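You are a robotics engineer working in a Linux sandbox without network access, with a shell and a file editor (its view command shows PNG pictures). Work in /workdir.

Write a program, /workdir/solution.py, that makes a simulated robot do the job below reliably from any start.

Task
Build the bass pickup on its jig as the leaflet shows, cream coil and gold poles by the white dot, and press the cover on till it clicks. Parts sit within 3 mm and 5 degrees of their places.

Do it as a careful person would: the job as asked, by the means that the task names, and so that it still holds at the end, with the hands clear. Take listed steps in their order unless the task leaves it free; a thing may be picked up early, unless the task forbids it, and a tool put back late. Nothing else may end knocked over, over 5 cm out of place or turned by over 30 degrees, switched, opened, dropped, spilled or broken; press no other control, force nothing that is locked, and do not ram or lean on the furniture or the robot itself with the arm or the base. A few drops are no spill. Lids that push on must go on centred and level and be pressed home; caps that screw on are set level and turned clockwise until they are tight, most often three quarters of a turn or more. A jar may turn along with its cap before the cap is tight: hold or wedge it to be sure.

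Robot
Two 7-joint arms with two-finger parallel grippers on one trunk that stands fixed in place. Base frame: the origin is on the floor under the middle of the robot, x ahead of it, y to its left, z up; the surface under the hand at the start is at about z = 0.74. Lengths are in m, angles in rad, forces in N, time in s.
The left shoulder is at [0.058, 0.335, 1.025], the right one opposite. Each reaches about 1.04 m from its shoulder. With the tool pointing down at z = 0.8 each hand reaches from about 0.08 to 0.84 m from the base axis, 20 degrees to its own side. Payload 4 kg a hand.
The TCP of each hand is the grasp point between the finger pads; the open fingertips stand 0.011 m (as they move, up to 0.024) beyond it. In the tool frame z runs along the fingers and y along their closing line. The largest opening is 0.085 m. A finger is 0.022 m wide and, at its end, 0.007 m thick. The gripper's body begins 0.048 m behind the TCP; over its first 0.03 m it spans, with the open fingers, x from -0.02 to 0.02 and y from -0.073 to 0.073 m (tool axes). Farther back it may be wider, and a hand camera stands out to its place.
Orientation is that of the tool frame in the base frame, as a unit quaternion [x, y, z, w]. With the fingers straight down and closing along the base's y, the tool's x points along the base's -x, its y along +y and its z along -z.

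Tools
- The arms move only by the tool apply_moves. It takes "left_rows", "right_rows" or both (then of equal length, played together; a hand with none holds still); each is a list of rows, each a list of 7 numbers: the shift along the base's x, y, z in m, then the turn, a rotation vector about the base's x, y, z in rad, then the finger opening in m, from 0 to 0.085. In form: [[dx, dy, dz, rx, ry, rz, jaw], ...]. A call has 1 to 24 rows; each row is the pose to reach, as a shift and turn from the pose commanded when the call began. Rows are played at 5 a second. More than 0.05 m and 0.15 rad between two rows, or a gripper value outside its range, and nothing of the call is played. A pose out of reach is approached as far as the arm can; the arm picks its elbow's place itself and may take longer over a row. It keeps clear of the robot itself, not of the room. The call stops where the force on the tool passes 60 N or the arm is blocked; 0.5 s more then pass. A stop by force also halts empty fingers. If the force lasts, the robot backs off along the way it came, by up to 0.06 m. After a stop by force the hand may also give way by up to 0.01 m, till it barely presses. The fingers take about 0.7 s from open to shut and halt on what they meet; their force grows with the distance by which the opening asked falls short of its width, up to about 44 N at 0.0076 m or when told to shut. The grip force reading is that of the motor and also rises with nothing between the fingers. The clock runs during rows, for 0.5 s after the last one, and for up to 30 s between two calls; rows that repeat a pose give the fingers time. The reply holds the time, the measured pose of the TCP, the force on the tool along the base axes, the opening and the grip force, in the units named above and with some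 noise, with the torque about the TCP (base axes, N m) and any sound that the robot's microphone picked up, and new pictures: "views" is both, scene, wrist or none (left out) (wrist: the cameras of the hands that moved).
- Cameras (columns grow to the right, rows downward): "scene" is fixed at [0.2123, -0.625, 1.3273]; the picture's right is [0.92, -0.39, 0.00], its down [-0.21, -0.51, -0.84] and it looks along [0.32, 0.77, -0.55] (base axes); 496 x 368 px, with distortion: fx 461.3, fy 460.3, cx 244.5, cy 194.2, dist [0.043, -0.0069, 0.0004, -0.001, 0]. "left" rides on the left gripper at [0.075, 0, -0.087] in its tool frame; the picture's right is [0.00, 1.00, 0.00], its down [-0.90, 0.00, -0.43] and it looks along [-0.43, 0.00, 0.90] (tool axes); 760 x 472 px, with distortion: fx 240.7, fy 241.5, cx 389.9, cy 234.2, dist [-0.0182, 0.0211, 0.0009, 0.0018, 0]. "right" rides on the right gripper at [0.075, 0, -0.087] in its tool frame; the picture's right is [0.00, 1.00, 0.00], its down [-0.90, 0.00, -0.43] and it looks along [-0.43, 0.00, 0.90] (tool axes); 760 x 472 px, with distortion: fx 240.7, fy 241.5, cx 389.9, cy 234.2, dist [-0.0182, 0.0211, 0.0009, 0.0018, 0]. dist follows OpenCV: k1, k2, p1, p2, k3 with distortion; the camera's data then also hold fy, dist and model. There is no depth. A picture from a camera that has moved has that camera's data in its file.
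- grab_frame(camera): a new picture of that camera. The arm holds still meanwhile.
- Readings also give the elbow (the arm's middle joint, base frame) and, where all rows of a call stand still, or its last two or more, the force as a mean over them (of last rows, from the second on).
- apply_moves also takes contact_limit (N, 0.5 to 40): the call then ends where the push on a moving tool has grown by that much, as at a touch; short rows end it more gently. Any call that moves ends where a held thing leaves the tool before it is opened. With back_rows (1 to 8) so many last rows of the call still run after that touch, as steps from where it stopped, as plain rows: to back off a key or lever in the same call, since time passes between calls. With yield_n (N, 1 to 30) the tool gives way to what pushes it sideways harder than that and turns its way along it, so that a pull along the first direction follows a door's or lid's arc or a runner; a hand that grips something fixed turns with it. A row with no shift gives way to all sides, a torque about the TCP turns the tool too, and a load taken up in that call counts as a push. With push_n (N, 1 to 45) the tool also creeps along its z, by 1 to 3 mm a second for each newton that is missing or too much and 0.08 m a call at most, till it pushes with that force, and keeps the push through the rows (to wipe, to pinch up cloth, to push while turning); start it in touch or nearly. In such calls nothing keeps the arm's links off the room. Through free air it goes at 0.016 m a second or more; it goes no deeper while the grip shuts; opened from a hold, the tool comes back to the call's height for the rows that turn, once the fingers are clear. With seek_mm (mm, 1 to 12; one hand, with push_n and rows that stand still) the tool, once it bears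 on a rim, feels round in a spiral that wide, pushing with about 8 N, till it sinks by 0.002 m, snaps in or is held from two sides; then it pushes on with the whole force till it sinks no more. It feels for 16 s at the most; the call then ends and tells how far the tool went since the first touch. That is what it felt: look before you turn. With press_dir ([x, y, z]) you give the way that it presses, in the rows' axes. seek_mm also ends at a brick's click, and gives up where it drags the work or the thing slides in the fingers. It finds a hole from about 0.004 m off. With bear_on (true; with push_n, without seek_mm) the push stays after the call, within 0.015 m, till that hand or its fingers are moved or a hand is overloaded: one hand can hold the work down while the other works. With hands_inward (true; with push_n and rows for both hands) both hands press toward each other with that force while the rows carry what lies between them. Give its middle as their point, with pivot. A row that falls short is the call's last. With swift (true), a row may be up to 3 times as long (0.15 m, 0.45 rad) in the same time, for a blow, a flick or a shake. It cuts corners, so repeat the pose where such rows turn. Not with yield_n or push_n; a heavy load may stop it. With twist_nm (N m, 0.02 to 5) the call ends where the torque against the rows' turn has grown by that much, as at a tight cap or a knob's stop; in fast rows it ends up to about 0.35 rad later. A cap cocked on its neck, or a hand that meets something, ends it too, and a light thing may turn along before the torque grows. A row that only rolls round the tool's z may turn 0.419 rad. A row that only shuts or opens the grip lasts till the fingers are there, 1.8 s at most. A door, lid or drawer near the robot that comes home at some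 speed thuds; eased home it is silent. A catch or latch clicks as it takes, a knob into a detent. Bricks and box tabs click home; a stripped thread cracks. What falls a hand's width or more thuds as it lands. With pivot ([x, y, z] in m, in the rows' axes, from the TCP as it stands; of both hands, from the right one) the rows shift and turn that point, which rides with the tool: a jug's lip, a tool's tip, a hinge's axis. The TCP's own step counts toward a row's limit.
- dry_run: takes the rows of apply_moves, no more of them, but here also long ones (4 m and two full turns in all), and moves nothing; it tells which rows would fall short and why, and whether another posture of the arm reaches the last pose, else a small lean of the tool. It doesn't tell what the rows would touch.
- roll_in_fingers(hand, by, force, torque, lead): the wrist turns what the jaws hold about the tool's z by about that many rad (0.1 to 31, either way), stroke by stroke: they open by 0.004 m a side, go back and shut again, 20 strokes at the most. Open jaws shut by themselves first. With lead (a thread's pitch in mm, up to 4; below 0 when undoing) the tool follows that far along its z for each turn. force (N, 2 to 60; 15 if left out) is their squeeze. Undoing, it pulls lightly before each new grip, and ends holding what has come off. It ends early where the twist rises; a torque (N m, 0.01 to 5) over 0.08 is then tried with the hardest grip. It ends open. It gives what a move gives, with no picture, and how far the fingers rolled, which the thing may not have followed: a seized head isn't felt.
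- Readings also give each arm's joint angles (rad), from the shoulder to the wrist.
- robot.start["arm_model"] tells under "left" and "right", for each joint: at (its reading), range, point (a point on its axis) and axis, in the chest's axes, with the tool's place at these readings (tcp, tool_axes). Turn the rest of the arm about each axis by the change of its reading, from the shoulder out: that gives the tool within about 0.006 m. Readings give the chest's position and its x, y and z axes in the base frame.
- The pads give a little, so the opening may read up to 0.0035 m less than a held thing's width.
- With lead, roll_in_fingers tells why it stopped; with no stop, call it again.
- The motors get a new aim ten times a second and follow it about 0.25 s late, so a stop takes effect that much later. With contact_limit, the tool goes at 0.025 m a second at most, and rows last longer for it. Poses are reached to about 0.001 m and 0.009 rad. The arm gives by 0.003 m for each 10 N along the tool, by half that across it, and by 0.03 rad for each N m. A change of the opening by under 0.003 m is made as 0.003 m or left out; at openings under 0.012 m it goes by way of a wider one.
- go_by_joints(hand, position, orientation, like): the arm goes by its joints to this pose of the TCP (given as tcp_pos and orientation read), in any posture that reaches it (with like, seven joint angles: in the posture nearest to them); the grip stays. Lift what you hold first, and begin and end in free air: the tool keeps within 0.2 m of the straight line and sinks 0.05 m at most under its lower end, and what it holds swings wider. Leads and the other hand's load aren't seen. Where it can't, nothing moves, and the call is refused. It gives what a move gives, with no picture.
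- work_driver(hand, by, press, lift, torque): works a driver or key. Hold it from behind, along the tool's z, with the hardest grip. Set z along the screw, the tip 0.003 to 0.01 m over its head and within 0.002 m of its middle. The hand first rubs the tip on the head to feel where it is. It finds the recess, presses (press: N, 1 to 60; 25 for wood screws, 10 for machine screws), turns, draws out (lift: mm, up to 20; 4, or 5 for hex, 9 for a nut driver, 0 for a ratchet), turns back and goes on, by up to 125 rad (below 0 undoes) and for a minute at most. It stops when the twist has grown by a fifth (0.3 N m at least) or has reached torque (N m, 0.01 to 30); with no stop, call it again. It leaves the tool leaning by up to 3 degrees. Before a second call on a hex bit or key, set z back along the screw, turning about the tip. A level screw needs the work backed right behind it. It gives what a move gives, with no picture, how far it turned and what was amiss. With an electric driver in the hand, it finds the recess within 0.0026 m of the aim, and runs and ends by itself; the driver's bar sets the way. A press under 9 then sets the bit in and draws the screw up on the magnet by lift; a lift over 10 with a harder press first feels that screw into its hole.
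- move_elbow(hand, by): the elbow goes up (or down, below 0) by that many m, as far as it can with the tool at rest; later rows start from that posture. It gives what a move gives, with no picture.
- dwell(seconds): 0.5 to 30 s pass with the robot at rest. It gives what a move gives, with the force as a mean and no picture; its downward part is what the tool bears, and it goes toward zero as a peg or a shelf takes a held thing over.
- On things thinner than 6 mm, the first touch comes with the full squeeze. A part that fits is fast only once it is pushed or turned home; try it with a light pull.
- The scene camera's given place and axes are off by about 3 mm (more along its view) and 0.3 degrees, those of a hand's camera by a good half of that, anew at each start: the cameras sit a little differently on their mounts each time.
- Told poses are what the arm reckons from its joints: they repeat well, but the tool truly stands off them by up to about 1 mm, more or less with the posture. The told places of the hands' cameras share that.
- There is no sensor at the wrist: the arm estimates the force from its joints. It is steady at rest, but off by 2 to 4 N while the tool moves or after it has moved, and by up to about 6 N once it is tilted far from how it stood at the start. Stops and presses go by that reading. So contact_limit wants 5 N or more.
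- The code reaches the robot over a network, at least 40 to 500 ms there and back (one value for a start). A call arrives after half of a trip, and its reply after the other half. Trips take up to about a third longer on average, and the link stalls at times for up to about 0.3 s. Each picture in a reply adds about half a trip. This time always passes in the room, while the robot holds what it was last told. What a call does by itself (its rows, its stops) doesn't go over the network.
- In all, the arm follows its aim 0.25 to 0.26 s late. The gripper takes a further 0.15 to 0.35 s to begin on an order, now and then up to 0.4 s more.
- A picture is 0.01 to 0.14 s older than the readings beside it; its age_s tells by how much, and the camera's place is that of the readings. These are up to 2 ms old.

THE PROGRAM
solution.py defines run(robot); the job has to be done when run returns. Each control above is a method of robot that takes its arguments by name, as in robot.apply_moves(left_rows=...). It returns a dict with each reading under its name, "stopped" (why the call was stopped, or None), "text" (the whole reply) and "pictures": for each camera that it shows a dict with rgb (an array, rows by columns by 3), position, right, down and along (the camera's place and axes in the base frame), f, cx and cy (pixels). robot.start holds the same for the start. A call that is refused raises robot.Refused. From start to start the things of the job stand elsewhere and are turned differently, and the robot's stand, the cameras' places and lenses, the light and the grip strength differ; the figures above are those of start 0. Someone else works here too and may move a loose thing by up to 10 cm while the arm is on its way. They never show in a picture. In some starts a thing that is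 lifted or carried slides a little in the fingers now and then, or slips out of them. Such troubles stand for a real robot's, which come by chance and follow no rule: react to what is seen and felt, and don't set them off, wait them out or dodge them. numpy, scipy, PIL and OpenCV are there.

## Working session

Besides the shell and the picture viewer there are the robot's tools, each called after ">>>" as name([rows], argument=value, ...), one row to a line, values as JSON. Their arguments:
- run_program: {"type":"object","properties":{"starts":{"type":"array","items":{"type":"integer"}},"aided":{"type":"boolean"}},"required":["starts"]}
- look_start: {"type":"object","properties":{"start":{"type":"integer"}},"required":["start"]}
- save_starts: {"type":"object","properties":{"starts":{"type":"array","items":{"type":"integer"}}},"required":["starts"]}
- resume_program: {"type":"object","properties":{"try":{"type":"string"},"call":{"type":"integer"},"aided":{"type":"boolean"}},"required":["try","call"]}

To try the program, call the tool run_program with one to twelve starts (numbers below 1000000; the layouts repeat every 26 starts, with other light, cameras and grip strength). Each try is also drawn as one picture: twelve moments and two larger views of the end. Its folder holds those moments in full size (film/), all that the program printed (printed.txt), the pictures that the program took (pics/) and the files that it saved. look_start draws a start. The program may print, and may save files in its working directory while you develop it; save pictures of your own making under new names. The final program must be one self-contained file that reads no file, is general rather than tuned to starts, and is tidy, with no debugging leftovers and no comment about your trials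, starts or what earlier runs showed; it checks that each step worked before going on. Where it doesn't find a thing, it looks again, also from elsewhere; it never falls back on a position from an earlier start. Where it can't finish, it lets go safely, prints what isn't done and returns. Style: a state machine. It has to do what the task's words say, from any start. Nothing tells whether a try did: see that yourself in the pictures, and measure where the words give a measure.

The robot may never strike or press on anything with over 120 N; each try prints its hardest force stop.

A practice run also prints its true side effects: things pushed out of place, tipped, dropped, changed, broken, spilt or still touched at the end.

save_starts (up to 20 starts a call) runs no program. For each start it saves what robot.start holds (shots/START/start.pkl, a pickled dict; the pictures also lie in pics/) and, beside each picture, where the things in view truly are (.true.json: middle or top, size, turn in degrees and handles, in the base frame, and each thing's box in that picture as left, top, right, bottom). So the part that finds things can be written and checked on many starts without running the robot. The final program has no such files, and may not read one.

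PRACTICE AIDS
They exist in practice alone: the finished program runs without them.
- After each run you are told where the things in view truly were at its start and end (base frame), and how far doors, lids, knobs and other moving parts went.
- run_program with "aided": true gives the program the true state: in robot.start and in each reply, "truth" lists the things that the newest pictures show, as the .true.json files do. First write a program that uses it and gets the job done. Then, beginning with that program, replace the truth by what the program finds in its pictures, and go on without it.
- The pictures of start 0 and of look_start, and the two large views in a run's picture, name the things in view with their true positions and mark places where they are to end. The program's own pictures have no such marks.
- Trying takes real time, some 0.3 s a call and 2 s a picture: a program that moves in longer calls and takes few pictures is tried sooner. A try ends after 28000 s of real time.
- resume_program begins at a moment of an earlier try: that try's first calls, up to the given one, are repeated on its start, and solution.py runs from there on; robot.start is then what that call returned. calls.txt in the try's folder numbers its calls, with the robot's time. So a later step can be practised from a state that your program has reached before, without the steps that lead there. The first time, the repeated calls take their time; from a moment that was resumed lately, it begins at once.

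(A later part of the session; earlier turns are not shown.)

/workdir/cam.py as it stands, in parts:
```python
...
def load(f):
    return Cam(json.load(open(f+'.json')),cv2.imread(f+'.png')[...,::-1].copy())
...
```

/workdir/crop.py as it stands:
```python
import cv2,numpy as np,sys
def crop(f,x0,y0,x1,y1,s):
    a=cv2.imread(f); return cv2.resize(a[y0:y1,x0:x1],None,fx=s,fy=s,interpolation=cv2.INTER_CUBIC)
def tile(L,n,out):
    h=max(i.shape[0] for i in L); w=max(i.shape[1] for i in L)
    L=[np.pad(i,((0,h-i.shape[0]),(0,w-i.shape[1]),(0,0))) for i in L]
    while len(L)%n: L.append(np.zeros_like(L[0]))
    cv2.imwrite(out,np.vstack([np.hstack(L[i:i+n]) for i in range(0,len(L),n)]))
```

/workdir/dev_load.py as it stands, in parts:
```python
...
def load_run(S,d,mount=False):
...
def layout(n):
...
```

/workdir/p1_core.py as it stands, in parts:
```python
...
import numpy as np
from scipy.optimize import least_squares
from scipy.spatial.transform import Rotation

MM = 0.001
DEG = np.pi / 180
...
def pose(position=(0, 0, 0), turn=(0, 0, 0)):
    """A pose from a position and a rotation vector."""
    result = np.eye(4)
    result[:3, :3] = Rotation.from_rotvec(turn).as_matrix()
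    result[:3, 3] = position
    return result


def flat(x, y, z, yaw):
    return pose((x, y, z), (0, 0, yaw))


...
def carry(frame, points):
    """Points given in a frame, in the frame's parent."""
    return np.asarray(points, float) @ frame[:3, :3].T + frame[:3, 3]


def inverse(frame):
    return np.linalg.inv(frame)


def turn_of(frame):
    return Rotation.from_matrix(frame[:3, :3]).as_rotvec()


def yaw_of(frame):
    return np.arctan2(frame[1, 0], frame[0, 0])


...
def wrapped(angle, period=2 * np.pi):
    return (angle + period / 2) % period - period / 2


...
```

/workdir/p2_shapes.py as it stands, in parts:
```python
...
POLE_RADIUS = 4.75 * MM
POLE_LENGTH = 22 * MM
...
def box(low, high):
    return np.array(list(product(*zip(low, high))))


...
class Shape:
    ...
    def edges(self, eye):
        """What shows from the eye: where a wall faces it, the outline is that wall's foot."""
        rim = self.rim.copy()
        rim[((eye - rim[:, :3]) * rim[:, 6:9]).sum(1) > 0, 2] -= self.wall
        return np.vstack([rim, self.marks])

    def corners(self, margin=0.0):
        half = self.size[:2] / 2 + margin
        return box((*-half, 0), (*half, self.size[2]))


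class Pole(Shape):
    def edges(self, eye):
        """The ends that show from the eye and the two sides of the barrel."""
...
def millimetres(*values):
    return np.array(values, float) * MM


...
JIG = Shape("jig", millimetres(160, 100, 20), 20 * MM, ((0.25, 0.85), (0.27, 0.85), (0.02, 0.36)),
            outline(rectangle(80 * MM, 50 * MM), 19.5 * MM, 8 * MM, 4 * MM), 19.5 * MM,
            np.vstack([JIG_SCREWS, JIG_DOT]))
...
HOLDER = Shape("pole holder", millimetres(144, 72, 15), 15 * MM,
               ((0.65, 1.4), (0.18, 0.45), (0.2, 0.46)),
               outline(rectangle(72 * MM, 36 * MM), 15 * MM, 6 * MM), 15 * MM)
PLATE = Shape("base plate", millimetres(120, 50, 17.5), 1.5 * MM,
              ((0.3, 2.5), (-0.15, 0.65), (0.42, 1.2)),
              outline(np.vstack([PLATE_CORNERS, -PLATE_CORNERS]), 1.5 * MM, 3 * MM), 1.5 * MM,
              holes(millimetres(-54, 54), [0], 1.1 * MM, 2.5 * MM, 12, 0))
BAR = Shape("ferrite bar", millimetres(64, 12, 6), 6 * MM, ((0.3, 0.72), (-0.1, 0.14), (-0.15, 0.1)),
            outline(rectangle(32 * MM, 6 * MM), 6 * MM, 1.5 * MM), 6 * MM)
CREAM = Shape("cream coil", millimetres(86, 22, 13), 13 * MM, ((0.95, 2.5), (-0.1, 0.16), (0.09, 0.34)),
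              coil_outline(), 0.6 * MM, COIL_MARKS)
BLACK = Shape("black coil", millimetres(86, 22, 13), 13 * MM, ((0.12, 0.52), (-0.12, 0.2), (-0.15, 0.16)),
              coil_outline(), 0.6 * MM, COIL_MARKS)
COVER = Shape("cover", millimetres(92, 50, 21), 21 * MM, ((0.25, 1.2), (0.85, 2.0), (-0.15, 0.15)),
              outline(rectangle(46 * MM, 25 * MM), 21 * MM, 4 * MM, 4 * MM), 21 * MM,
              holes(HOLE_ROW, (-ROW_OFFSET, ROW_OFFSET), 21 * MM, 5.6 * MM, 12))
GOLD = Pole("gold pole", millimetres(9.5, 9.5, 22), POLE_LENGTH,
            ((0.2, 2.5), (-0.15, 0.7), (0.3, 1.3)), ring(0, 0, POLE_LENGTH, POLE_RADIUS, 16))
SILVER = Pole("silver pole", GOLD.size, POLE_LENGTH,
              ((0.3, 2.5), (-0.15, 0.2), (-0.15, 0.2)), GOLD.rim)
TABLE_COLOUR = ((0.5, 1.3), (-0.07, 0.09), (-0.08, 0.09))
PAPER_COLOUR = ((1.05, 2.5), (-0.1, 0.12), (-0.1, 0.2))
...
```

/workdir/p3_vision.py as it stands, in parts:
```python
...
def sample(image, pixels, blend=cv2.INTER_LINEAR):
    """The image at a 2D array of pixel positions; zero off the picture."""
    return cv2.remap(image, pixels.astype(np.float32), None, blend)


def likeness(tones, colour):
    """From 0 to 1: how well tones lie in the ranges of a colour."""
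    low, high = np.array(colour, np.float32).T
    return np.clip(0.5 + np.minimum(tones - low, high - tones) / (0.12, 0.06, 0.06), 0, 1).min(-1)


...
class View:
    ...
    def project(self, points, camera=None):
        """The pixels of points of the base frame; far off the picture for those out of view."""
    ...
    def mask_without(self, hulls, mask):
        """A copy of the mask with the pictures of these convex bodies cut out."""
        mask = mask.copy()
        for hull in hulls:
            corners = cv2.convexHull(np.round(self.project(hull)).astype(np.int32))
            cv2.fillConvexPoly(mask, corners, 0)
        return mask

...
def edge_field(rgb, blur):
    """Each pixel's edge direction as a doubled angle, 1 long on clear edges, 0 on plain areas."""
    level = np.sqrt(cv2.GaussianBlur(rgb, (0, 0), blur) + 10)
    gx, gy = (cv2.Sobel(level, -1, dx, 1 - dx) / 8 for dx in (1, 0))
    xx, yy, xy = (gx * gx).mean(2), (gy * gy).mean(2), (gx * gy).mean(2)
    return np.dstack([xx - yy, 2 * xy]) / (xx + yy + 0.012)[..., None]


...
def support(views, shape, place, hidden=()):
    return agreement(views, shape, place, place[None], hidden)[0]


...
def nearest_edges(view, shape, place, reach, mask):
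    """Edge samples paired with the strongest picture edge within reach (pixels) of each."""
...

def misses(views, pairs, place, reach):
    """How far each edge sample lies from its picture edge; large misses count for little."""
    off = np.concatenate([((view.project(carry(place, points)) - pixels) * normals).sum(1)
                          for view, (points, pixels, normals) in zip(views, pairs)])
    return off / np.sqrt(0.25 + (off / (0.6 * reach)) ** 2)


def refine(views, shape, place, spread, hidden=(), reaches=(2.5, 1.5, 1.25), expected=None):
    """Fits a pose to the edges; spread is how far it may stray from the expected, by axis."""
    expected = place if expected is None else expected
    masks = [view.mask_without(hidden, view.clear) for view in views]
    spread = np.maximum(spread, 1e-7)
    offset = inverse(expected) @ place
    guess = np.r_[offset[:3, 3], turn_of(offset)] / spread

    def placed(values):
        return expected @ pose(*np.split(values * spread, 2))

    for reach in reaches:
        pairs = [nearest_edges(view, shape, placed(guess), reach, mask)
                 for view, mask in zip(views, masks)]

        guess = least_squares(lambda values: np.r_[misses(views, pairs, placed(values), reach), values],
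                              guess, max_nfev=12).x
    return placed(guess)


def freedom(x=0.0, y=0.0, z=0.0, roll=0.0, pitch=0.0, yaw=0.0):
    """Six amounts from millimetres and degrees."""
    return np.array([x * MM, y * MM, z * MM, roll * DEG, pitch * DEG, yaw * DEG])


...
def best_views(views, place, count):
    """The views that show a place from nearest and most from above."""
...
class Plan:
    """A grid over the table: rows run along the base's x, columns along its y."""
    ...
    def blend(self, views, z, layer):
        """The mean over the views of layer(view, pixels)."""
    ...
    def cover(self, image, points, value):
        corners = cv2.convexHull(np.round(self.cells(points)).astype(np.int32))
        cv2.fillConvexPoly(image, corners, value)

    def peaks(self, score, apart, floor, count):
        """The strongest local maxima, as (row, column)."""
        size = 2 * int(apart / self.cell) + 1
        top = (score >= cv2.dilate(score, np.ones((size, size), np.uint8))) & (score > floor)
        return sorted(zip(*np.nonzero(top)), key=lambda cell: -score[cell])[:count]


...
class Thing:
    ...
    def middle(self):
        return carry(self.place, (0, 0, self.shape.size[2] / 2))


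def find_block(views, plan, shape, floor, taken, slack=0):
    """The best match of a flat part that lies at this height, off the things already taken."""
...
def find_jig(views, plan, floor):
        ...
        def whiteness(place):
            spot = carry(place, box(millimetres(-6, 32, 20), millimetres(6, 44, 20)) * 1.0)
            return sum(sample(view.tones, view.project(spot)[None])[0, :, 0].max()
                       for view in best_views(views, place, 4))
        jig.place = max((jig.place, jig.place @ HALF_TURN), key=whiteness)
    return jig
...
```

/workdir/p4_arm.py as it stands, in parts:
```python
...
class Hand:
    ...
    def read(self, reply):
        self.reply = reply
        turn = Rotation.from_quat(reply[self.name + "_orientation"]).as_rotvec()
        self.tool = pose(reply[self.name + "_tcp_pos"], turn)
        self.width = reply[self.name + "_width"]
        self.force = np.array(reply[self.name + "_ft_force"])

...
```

```bash
cd /workdir && python - <<'EOF'
s=open('/workdir/p3_vision.py').read()
s=s.replace('''            spot = carry(place, box(millimetres(-6, 32, 20), millimetres(6, 44, 20)) * 1.0)
            return sum(sample(view.tones, view.project(spot)[None])[0, :, 0].max()
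                       for view in best_views(views, place, 4))
''','''            spot = carry(place, box(millimetres(-3, 35, 20), millimetres(3, 41, 20)))
            return sum(sample(view.tones, view.project(spot)[None])[0, :, 0].mean()
                       for view in best_views(views, place, 4))
''')
s+='''

def ring_kernel(radius, cell):
    """Filters for the two layers of an edge field that answer 1 to a circle of this radius."""
    reach = int(radius / cell) + 2
    y, x = np.mgrid[-reach:reach + 1, -reach:reach + 1] * cell
    weight = np.clip(1 - abs(np.hypot(x, y) - radius) / (1.2 * cell), 0, 1)
    angle = 2 * np.arctan2(y, x)
    return np.cos(angle) * weight / weight.sum(), np.sin(angle) * weight / weight.sum()


def disc_scores(views, plan, z):
    """For each cell: how well the views show the round top of a pole there, at this height."""
    kernels = ring_kernel(POLE_RADIUS - 0.4 * MM, plan.cell)

    def layer(view, pixels):
        grain = edge_field(sample(view.rgb, pixels), 0.6)
        return sum(cv2.filter2D(grain[..., k], -1, kernel) for k, kernel in enumerate(kernels))

    return plan.blend(views, z, layer)[..., 0]


def pole_of(views, place):
    """A pole of the metal that the views show at this place."""
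    barrel = carry(place, box(millimetres(-2, -2, 12), millimetres(2, 2, 22)))
    tones = np.vstack([sample(view.tones, view.project(barrel)[None])[0] for view in views])
    return Thing(GOLD if np.median(tones[:, 2]) > 0.25 else SILVER, place)


def find_standing_poles(views, plan, floor, taken, open_cells):
    """Upright poles on the table and on the bar, each with its merit."""
    found = []
    bars = [thing for thing in taken if thing.shape is BAR]
    for rise, on in [(0.0, None)] + [(BAR.size[2], bar) for bar in bars]:
        allowed = open_cells.copy() if on is None else np.zeros_like(open_cells)
        for thing in taken:
            plan.cover(allowed, thing.corners(5 * MM if thing is on else 2 * MM), int(thing is on))
        score = disc_scores(views, plan, floor + rise + POLE_LENGTH - 0.5 * MM) * allowed
        for cell in plan.peaks(score, 6 * MM, 0.2, 14):
            place = flat(*plan.xy[cell], floor + rise, 0)
            near = best_views(views, place, 4)
            if near:
                spread = freedom(1.5, 1.5) if on is None else freedom(4, 4, 2, 10, 10)
                place = refine(near, GOLD, place, spread, reaches=(2, 1.5, 1.25))
                found.append((support(near, GOLD, place), pole_of(near, place), score[cell]))
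    return found
'''
open('/workdir/p3_vision.py','w').write(s)
EOF
python t8.py | cut -c1-40 | sed -n 5p
cat > t9.py <<'EOF'
import sys,time
exec(open('p1_core.py').read()+open('p2_shapes.py').read()+open('p3_vision.py').read())
S=sys.modules['__main__']
from dev_load import *
cache=pickle.load(open('calib.pkl','rb'))
NAMES={PLATE:'brass base plate',BAR:'ferrite bar',CREAM:'cream coil',BLACK:'black coil',COVER:'pickup cover',HOLDER:'pole holder'}
for d in sorted(glob.glob('runs/00[78]_*')):
    n=int(d.split('start')[1]); H,V=load_run(S,d); T=layout(n)
    for h in H.values(): h.mount=cache[d,h.name]
    sv=[v for v in V if v.tag=='survey']; plan=Plan((.25,-.5),(.95,.5),2*MM); fine=Plan((.25,-.5),(.95,.5),MM)
    taken=[Thing(JIG,cache[d,'jig'])]; t=time.time(); out=[]
    for sh in (HOLDER,COVER,PLATE,CREAM,BLACK,BAR):
        th=find_block(sv,plan,sh,.74,taken); tr=[x for x in T if x[0]==NAMES[sh]][0]
        if th is None: out.append(sh.name+' NONE'); continue
        taken.append(th)
        out.append(f'{np.linalg.norm(th.place[:2,3]-tr[1][:2])*1e3:.1f}/{wrapped(yaw_of(th.place)-tr[2]*DEG,np.pi)/DEG:.1f}/{support(best_views(sv,th.place,3),sh,th.place):.2f}')
    print(n,*out,round(time.time()-t,1)); t=time.time()
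    P=[x for x in T if 'piece' in x[0]]
    F=find_standing_poles(sv,fine,.74,taken,np.ones(fine.xy.shape[:2],np.uint8)); out=[]
    for m,th,s in sorted(F,key=lambda f:-f[0])[:11]:
        tr=min(P,key=lambda p:np.linalg.norm(p[1]-th.middle)); e=np.linalg.norm(tr[1]-th.middle)*1e3
        out.append(f'{m:.2f}/{s:.2f}:'+(f'{e:.1f}'+('' if tr[0][0]==th.shape.name[0] else 'COL') if e<8 else 'X'+str(np.round(th.middle[:2],2))))
    print('   ',*out,round(time.time()-t,1))
EOF
python t9.py
```

```text
29 jig [ 12.39 167.5   90.  ] 0.6 | 0.93
1 0.1/0.1/0.88 2.1/-1.0/0.90 0.6/0.5/0.84 0.0/-0.5/0.92 0.7/-0.3/0.86 1.1/0.0/0.81 2.6
    0.78/0.78:0.3 0.73/0.80:1.0 0.70/0.77:0.0 0.68/0.69:0.1 0.55/0.73:0.7 0.54/0.55:0.6 0.48/0.58:0.6 0.31/0.71:X[0.85 0.24] 0.24/0.55:X[0.83 0.03] 0.19/0.50:X[0.82 0.08] 0.17/0.50:X[0.91 0.24] 3.3
8 0.8/0.2/0.89 1.1/-0.5/0.93 1.0/0.5/0.88 1.0/0.5/0.88 1.4/0.0/0.79 1.4/-0.5/0.87 2.7
    0.81/0.79:0.7 0.81/0.81:0.7 0.78/0.74:0.4 0.74/0.78:0.3 0.57/0.73:1.1 0.49/0.80:0.5 0.48/0.66:2.0 0.33/0.61:X[ 0.79 -0.05] 0.24/0.64:X[0.86 0.14] 0.21/0.60:X[0.85 0.16] 0.19/0.23:X[0.53 0.22] 3.3
26 0.6/0.3/0.86 1.2/0.2/0.95 1.4/0.5/0.78 0.5/0.0/0.89 0.2/0.5/0.77 0.5/-0.5/0.92 2.7
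    0.78/0.78:0.6 0.77/0.74:0.3 0.76/0.81:0.5 0.75/0.70:1.1 0.61/0.81:1.2 0.58/0.70:0.5 0.56/0.79:1.3 0.49/0.72:1.0 0.41/0.60:X[0.88 0.12] 0.40/0.56:X[0.89 0.14] 0.33/0.61:X[ 0.8  -0.08] 3.1
28 1.4/0.3/0.86 1.1/0.5/0.93 1.0/0.0/0.77 0.8/1.5/0.91 0.0/-1.0/0.80 0.5/0.0/0.90 2.6
    0.75/0.75:0.5 0.73/0.77:0.9 0.71/0.75:0.9 0.69/0.71:1.5 0.54/0.70:0.7 0.46/0.64:1.6 0.45/0.58:1.2 0.45/0.65:0.6 0.27/0.62:X[0.87 0.05] 0.25/0.58:X[0.89 0.09] 0.22/0.64:X[0.88 0.06] 2.9
29 0.7/0.1/0.89 0.7/0.5/0.94 0.3/1.0/0.78 0.6/0.0/0.90 1.0/-0.5/0.83 1.2/-0.5/0.82 2.6
    0.78/0.76:0.9 0.78/0.81:0.6 0.75/0.75:0.8 0.74/0.80:0.2 0.64/0.84:0.5 0.60/0.65:0.2 0.58/0.78:0.1 0.50/0.65:0.8 0.39/0.57:X[ 0.88 -0.15] 0.25/0.56:X[ 0.82 -0.17] 0.23/0.55:X[ 0.83 -0.08] 3.1
30 0.8/0.1/0.91 1.1/-0.5/0.94 0.6/0.5/0.82 1.0/0.5/0.88 3.0/-0.0/0.71 0.6/-0.5/0.89 2.7
    0.80/0.79:0.9 0.76/0.76:1.1 0.75/0.73:0.9 0.73/0.71:0.9 0.58/0.79:0.7 0.55/0.61:1.1 0.55/0.72:0.7 0.54/0.59:1.4 0.22/0.55:X[ 0.84 -0.16] 0.22/0.69:X[0.88 0.1 ] 0.20/0.54:X[ 0.66 -0.47] 3.3
31 0.7/0.2/0.83 0.5/0.0/0.91 0.8/-0.0/0.80 0.7/0.5/0.86 0.0/-0.5/0.82 0.5/0.5/0.89 2.6
    0.75/0.72:0.1 0.71/0.68:1.3 0.66/0.66:0.4 0.65/0.72:0.9 0.58/0.65:0.7 0.58/0.76:0.3 0.55/0.59:1.0 0.49/0.79:1.0 0.21/0.48:X[ 0.85 -0.24] 0.21/0.49:X[ 0.88 -0.25] 0.09/0.49:X[0.9 0. ] 3.1
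33 0.6/0.0/0.90 1.1/1.0/0.95 0.0/0.5/0.77 0.5/0.5/0.86 1.0/-0.5/0.83 1.1/1.5/0.91 2.6
    0.80/0.74:0.2 0.76/0.78:0.4 0.76/0.74:0.4 0.70/0.72:0.4 0.60/0.73:0.3 0.54/0.66:0.4 0.54/0.61:0.1 0.51/0.59:0.7 0.30/0.65:X[ 0.79 -0.21] 0.19/0.24:X[ 0.66 -0.09] 0.16/0.21:X[ 0.7  -0.09] 3.2
36 1.5/0.1/0.90 1.2/0.5/0.94 0.4/-0.5/0.86 1.0/-0.5/0.92 0.5/-0.5/0.83 0.6/-1.0/0.94 2.6
    0.81/0.80:0.4 0.79/0.80:0.6 0.77/0.79:0.3 0.72/0.71:1.1 0.62/0.71:0.5 0.58/0.71:0.6 0.55/0.67:0.5 0.54/0.61:0.2 0.32/0.64:X[ 0.8  -0.21] 0.26/0.54:X[ 0.79 -0.26] 0.16/0.56:X[ 0.87 -0.01] 3.0
41 1.2/-0.0/0.79 0.2/0.5/0.80 2.1/0.5/0.77 1.4/1.0/0.93 2.7/-0.0/0.84 1.8/0.0/0.81 2.6
    0.75/0.65:1.1 0.68/0.81:1.1 0.66/0.77:0.7 0.64/0.66:1.9 0.58/0.75:1.8 0.50/0.49:2.1 0.49/0.71:1.2 0.46/0.69:1.1 0.24/0.56:X[ 0.85 -0.02] 0.23/0.47:X[ 0.9  -0.34] 0.18/0.52:X[ 0.67 -0.49] 2.9
```

```bash
cd /workdir && python - <<'EOF'
s=open('/workdir/p3_vision.py').read()
a=s.index('def misses('); b=s.index('def freedom(')
s=s[:a]+'''def adjust(views, pairs, placed, guess, reach):
    """The values, each of unit spread, for which placed(values) lays the samples on their edges."""
    def misses(values):
        place = placed(values)
        return np.concatenate([((view.project(carry(place, points)) - pixels) * normals).sum(1)
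                               for view, (points, pixels, normals) in zip(views, pairs)])

    unit = np.eye(len(guess))
    for _ in range(4):
        off = misses(guess)
        slopes = np.array([misses(guess + 0.01 * step) - off for step in unit]) / 0.01
        weighted = slopes / (0.25 + (off / (0.6 * reach)) ** 2)
        guess = guess - np.linalg.solve(weighted @ slopes.T + unit, weighted @ off + guess)
    return guess


def refine(views, shape, place, spread, hidden=(), reaches=(2.5, 1.5, 1.25), expected=None):
    """Fits a pose to the edges; spread is how far it may stray from the expected, by axis."""
    expected = place if expected is None else expected
    masks = [view.mask_without(hidden, view.clear) for view in views]
    spread = np.maximum(spread, 1e-7)
    offset = inverse(expected) @ place
    guess = np.r_[offset[:3, 3], turn_of(offset)] / spread

    def placed(values):
        return expected @ pose(*np.split(values * spread, 2))

    for reach in reaches:
        pairs = [nearest_edges(view, shape, placed(guess), reach, mask)
                 for view, mask in zip(views, masks)]
        guess = adjust(views, pairs, placed, guess, reach)
    return placed(guess)


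'''+s[b:]
s=s.replace('''        guess = least_squares(lambda values: np.r_[misses(views, pairs, placed(values), reach), values],
                              guess, max_nfev=20).x
''','''        guess = adjust(views, pairs, placed, guess, reach)
''')
open('/workdir/p3_vision.py','w').write(s)
s=open('/workdir/p1_core.py').read()
s=s.replace("from scipy.optimize import least_squares\n","")
open('/workdir/p1_core.py','w').write(s)
EOF
python t8.py | cut -c1-150 | head -3; python t9.py | head -8
cat > t10.py <<'EOF'
import sys,time
exec(open('p1_core.py').read()+open('p2_shapes.py').read()+open('p3_vision.py').read())
S=sys.modules['__main__']
from dev_load import *
from crop import tile
cache=pickle.load(open('calib.pkl','rb'))
L=[]
for d,p in (('runs/007_start1',(.627,-.001,.756)),('runs/007_start8',None)):
    n=int(d.split('start')[1]); H,V=load_run(S,d); T=layout(n)
    if p is None: p=[t for t in T if 'piece' in t[0] and t[3]>20][0][1]; print(p)
    for h in H.values(): h.mount=cache[d,h.name]
    for v in best_views(V,pose(p),5):
        u=v.project(np.array(p)).astype(int)
        im=np.pad(v.rgb[...,::-1].astype(np.uint8),((40,40),(40,40),(0,0)))[u[1]:u[1]+80,u[0]:u[0]+80]
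        L.append(cv2.resize(im,None,fx=3.5,fy=3.5,interpolation=cv2.INTER_CUBIC))
tile(L,5,'v/a.png')
EOF
python t10.py
```

```text
1 jig [ 14.22 163.82  89.81] 0.6 | 0.93 [ 14.91 165.63  89.99] [ 1.2  0.5 -2.9 -2.1 -2.8 -3. ] 0.3 | 0.88 [ 14.67 165.22  90.04] [-0.  -1.6  0.6  0.4 
8 jig [ 14.43 165.08  90.05] 0.5 | 0.94 [ 14.85 164.99  90.12] [ 0.3  0.4  1.1  0.7 -1.1 -1.3] 0.3 | 0.91 [ 14.63 164.85  90.27] [-1.8 -0.1 -0.3  5.4 
26 jig [ 14.06 166.58  89.9 ] 0.5 | 0.93 [ 15.09 165.15  89.87] [-1.3  0.4 -1.1 -2.6 -2.1  1.1] 0.3 | 0.9 [ 14.86 164.96  90.1 ] [-0.7 -1.3 -4.4 -1.5 
1 0.0/0.2/0.89 1.0/-0.2/0.92 0.4/-0.2/0.88 0.8/-0.4/0.95 0.7/-0.2/0.86 0.3/-0.2/0.82 2.5
    0.78/0.79:0.2 0.74/0.80:0.8 0.71/0.77:0.1 0.69/0.70:0.1 0.55/0.74:0.6 0.54/0.56:0.6 0.48/0.57:0.3 0.32/0.70:X[0.85 0.24] 0.27/0.50:X[0.87 0.29] 0.25/0.55:X[0.83 0.03] 0.22/0.50:X[ 0.83 -0.02] 2.8
8 0.7/0.3/0.89 1.2/-0.2/0.96 0.7/0.0/0.90 0.9/-0.3/0.95 0.8/-0.1/0.85 0.7/-0.3/0.89 2.4
    0.83/0.81:0.1 0.81/0.79:0.7 0.77/0.74:0.2 0.72/0.78:0.8 0.56/0.73:1.1 0.52/0.79:0.1 0.48/0.66:2.1 0.33/0.61:X[ 0.79 -0.05] 0.27/0.64:X[0.86 0.14] 0.24/0.61:X[0.85 0.15] 0.20/0.60:X[0.85 0.16] 2.8
26 0.6/0.2/0.86 1.1/0.1/0.95 0.6/-0.4/0.85 0.7/0.0/0.94 0.5/-0.0/0.76 0.5/0.1/0.95 2.4
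    0.79/0.78:0.8 0.77/0.74:0.3 0.76/0.81:0.6 0.75/0.71:1.0 0.62/0.81:1.2 0.59/0.70:0.4 0.57/0.79:1.5 0.49/0.72:0.8 0.40/0.56:X[0.89 0.14] 0.40/0.60:X[0.88 0.12] 0.34/0.61:X[ 0.8  -0.08] 2.6
28 1.2/0.3/0.86 1.6/-0.1/0.91 1.2/0.3/0.80 1.1/0.8/0.89 0.3/-0.4/0.81 0.7/0.4/0.90 2.5
    0.75/0.75:0.7 0.70/0.73:0.9 0.70/0.73:0.6 0.68/0.70:1.7 0.55/0.70:0.6 0.51/0.63:1.1 0.45/0.58:0.8 0.44/0.64:0.4 0.27/0.59:X[0.89 0.09] 0.26/0.62:X[0.87 0.05] 0.22/0.64:X[0.88 0.06] 2.5
[0.517 0.221 0.745]
```

View /workdir/v/a.png

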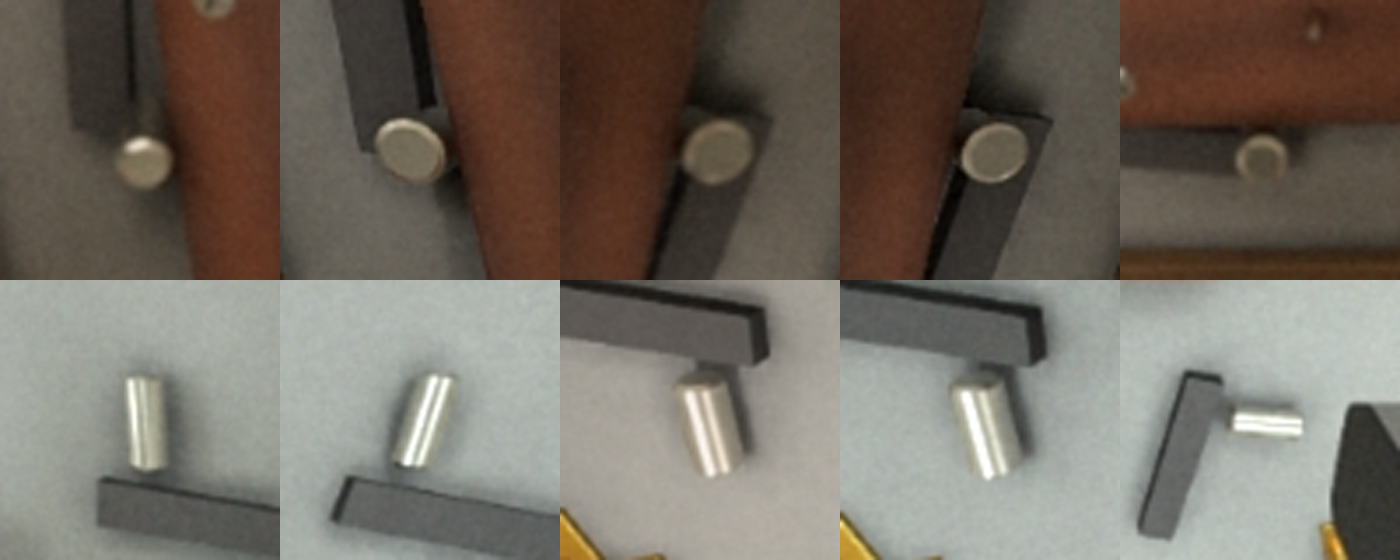

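```bash
cd /workdir && cat > t11.py <<'EOF'
import sys,time
exec(open('p1_core.py').read()+open('p2_shapes.py').read()+open('p3_vision.py').read())
S=sys.modules['__main__']
from dev_load import *
from crop import tile
cache=pickle.load(open('calib.pkl','rb'))
L=[]
for d in sorted(glob.glob('runs/00[78]_*'))[:5]:
    n=int(d.split('start')[1]); H,V=load_run(S,d); T=layout(n)
    for h in H.values(): h.mount=cache[d,h.name]
    sv=[v for v in V if v.tag=='survey']; plan=Plan((.2,-.55),(1.0,.55),3*MM)
    rgb=plan.blend(sv,.74,lambda v,p:sample(v.rgb,p))
    tb=plan.blend(sv,.74,lambda v,p:np.dstack([likeness(sample(v.tones,p),TABLE_COLOUR),likeness(sample(v.tones,p),PAPER_COLOUR),sample(v.tones,p)[...,0]/2]))
    L+= [rgb[::-1,::-1,::-1].astype(np.uint8),np.dstack([tb[...,0]]*3)[::-1,::-1].__mul__(255).astype(np.uint8),np.dstack([tb[...,2]]*3)[::-1,::-1].__mul__(255).clip(0,255).astype(np.uint8)]
tile(L,3,'v/a.png')
EOF
python t11.py
```

```text
(no output)
```

View /workdir/v/a.png

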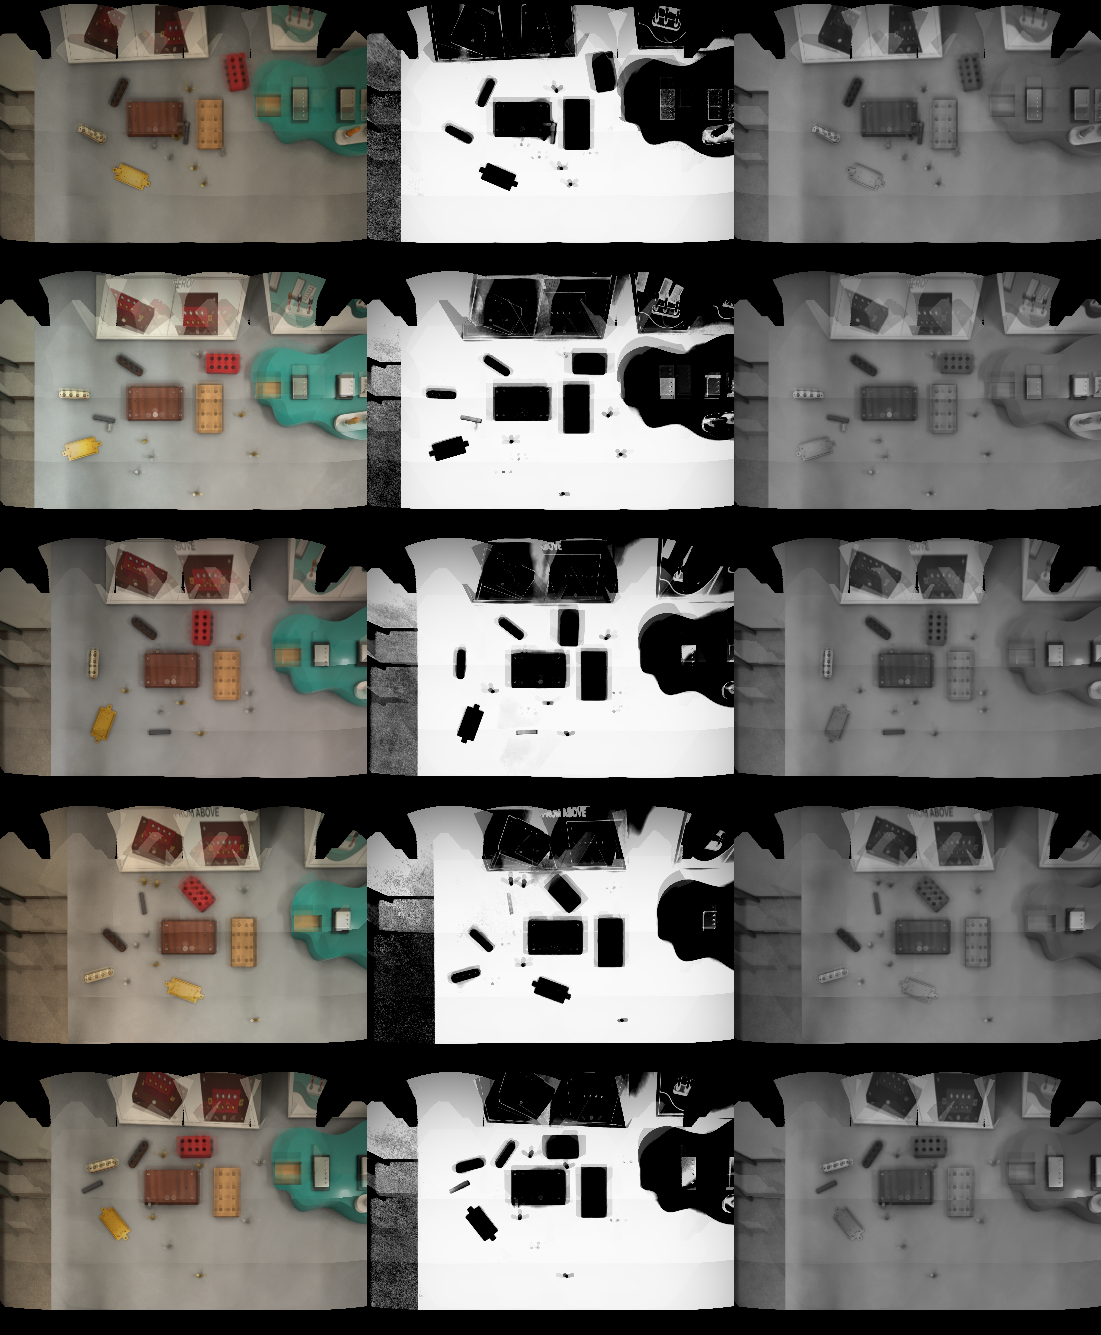

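```bash
cd /workdir && python - <<'EOF'
import pickle,numpy as np
for n in (0,5,13,20):
    s=pickle.load(open(f'shots/{n}/start.pkl','rb'))
    if n==0: print(list(s)); m=s['arm_model']['left']; print({k:(v if k!='joints' else '') for k,v in m.items()} if isinstance(m,dict) else m)
    if n==0 and isinstance(m,dict): print(m.get('joints'))
    print(s['chest position'],s['chest axes'],s['left_joint angles'],s['right_joint angles'])
EOF
cat runs/009_start41/solution.py | tail -30; cat runs/009_start41/printed.txt | cut -c1-250 | head -30; tail -5 runs/008_start26/calls.txt | cut -c1-300
```

```text
['stopped', 'text', 'time', 'left_tcp_pos', 'left_orientation', 'left_ft_force', 'left_ft_torque', 'left_width', 'left_gripper_force', 'left_joint angles', 'left_elbow', 'right_tcp_pos', 'right_orientation', 'right_ft_force', 'right_ft_torque', 'right_width', 'right_gripper_force', 'right_joint angles', 'right_elbow', 'chest position', 'chest axes', 'pictures', 'arm_model']
{'at': [-0.35727, 0.4016, -0.82205, 1.42646, 0.29356, 1.43902, 2.67786], 'range': [[-3.05433, 3.05433], [-2.19911, 2.19911], [-3.05433, 3.05433], [0.03491, 2.53073], [-3.05433, 3.05433], [-2.04204, 2.04204], [-3.05433, 3.05433]], 'point': [[0.06, 0.33, -0.1284], [0.0581, 0.335, 0.0], [0.1329, 0.3698, 0.1936], [0.2074, 0.393, 0.3891], [0.3898, 0.2951, 0.3637], [0.4837, 0.2481, 0.3498], [0.4838, 0.248, 0.1823]], 'axis': [[0.0, 0.0, -1.0], [-0.3497, 0.9368, 0.0], [0.3661, 0.1367, 0.9205], [0.3937, 0.8735, -0.2863], [0.8871, -0.4427, -0.1309], [0.4466, 0.8947, 0.0006], [0.0008, 0.0003, -1.0]], 'slides': [False, False, False, False, False, False, False], 'tcp': [0.4839, 0.248, 0.0403], 'tool_axes': [[-1.0, -0.0007, -0.0008], [-0.0007, 1.0, 0.0003], [0.0008, 0.0003, -1.0]]}
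None
[0.0001, -0.0001, 1.0247] [[1.0, 0.0, 0.0], [0.0, 1.0, 0.0], [0.0, 0.0, 1.0]] [-0.358, 0.401, -0.822, 1.426, 0.293, 1.438, 2.677] [0.216, 0.377, -0.473, 1.346, 0.169, 1.457, 2.463]
[-0.0, -0.0001, 1.0249] [[1.0, 0.0004, 0.0], [-0.0004, 1.0, 0.0], [0.0, 0.0, 1.0]] [-0.131, 0.428, -0.606, 1.4, 0.243, 1.389, 2.665] [-0.592, 0.36, -1.281, 1.55, 0.346, 1.489, 2.442]
[0.0, -0.0, 1.0249] [[1.0, 0.0004, 0.0], [-0.0004, 1.0, 0.0], [0.0, 0.0, 1.0]] [0.538, 0.485, 0.942, 1.545, -0.401, 1.318, -2.691] [0.482, 0.464, -0.215, 1.37, 0.099, 1.316, 2.438]
[-0.0, -0.0001, 1.0248] [[1.0, 0.0004, 0.0], [-0.0004, 1.0, 0.0], [0.0, 0.0, 1.0]] [-0.154, 0.445, -0.632, 1.464, 0.265, 1.316, 2.644] [-0.344, 0.559, -0.983, 1.491, 0.469, 1.342, 2.468]
            if not self.follow(reply, batch):
                return False
        return True

    def look(self, *goals, **options):
        """Goes through the goals and takes a picture where the hand ends."""
        self.move(*goals, look=True, **options)
        pictures = self.reply.get("pictures") or {}
        if self.name not in pictures:
            pictures = self.robot.grab_frame(camera=self.name)["pictures"]
        return View(pictures[self.name], self)


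import pickle as _pk
_LOG = []
TAG = ['']
_vinit = View.__init__
def _logged(self, picture, hand):
    _vinit(self, picture, hand)
    self.index = len(_LOG)
    _LOG.append(dict(tag=TAG[0], hand=hand.name, tool=hand.tool, width=hand.width, mount=hand.mount_error.copy(),
                     position=list(picture['position']), time=hand.reply.get('time'), truth=hand.reply.get('truth')))
    _pk.dump(_LOG, open('views.pkl', 'wb'))
View.__init__ = _logged
def run(robot):
    print(robot.start['text'])
    L=Hand(robot,'left')
    g=tool_pose((.638,.14,.815),np.pi/2)
    print(robot.dry_run(left_rows=L.rows([g]))['text'])
    L.move(g); print(L.reply['text'])
time: 16.1
left_tcp_pos: [0.6895, 0.0854, 0.8155]
left_orientation: [0.0, 1.0, -0.001, 0.0]
left_ft_force: [2.0, 0.4, 0.9]
left_ft_torque: [-0.01, 0.18, 0.01]
left_width: 0.0853
left_gripper_force: 0.1
left_joint angles: [0.73, 1.419, 1.644, 0.801, -1.513, 1.728, -3.06]
left_elbow: [0.3789, 0.061, 1.082]
left hand out of reach, approached as far as the arm can: row 7 (row 7: joint 7 at its end (1 is at the shoulder); short by 0.004 m and 0.0 rad)
right_tcp_pos: [0.3997, -0.4196, 0.9499]
right_orientation: [-0.002, 1.0, -0.002, 0.0]
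right_ft_force: [1.4, 0.5, -0.7]
right_ft_torque: [-0.17, 0.23, 0.01]
right_width: 0.0853
right_gripper_force: 0.1
right_joint angles: [-0.969, 0.347, -0.915, 1.927, 0.326, 1.021, 3.054]
right_elbow: [0.1319, -0.449, 1.422]
left joints allow a turn about the tool's z of: [6.109, 0.0]
chest position: [0.0001, 0.0002, 1.0248]
chest axes: [[1.0, 0.0, 0.0], [0.0, 1.0, 0.0], [0.0, 0.0, 1.0]]
left hand would fall short: row 1 (row 1: joint 7 at its end (1 is at the shoulder); short by 0.074 m and 1.571 rad; another posture of the arm reaches the last pose)
time: 17.1
left_tcp_pos: [0.6891, 0.086, 0.8165]
left_orientation: [-0.004, 1.0, -0.001, 0.0]
left_ft_force: [1.1, 2.0, -0.2]
left_ft_torque: [-0.41, 0.1, 0.06]
left_width: 0.0853
left_gripper_force: 0.0
left_joint angles: [0.73, 1.429, 1.679, 0.803, -1.545, 1.745, -3.067]
18 47.5 s apply_moves
19 51.1 s apply_moves
20 53.2 s apply_moves
21 56.8 s apply_moves
22 58.4 s apply_moves
```

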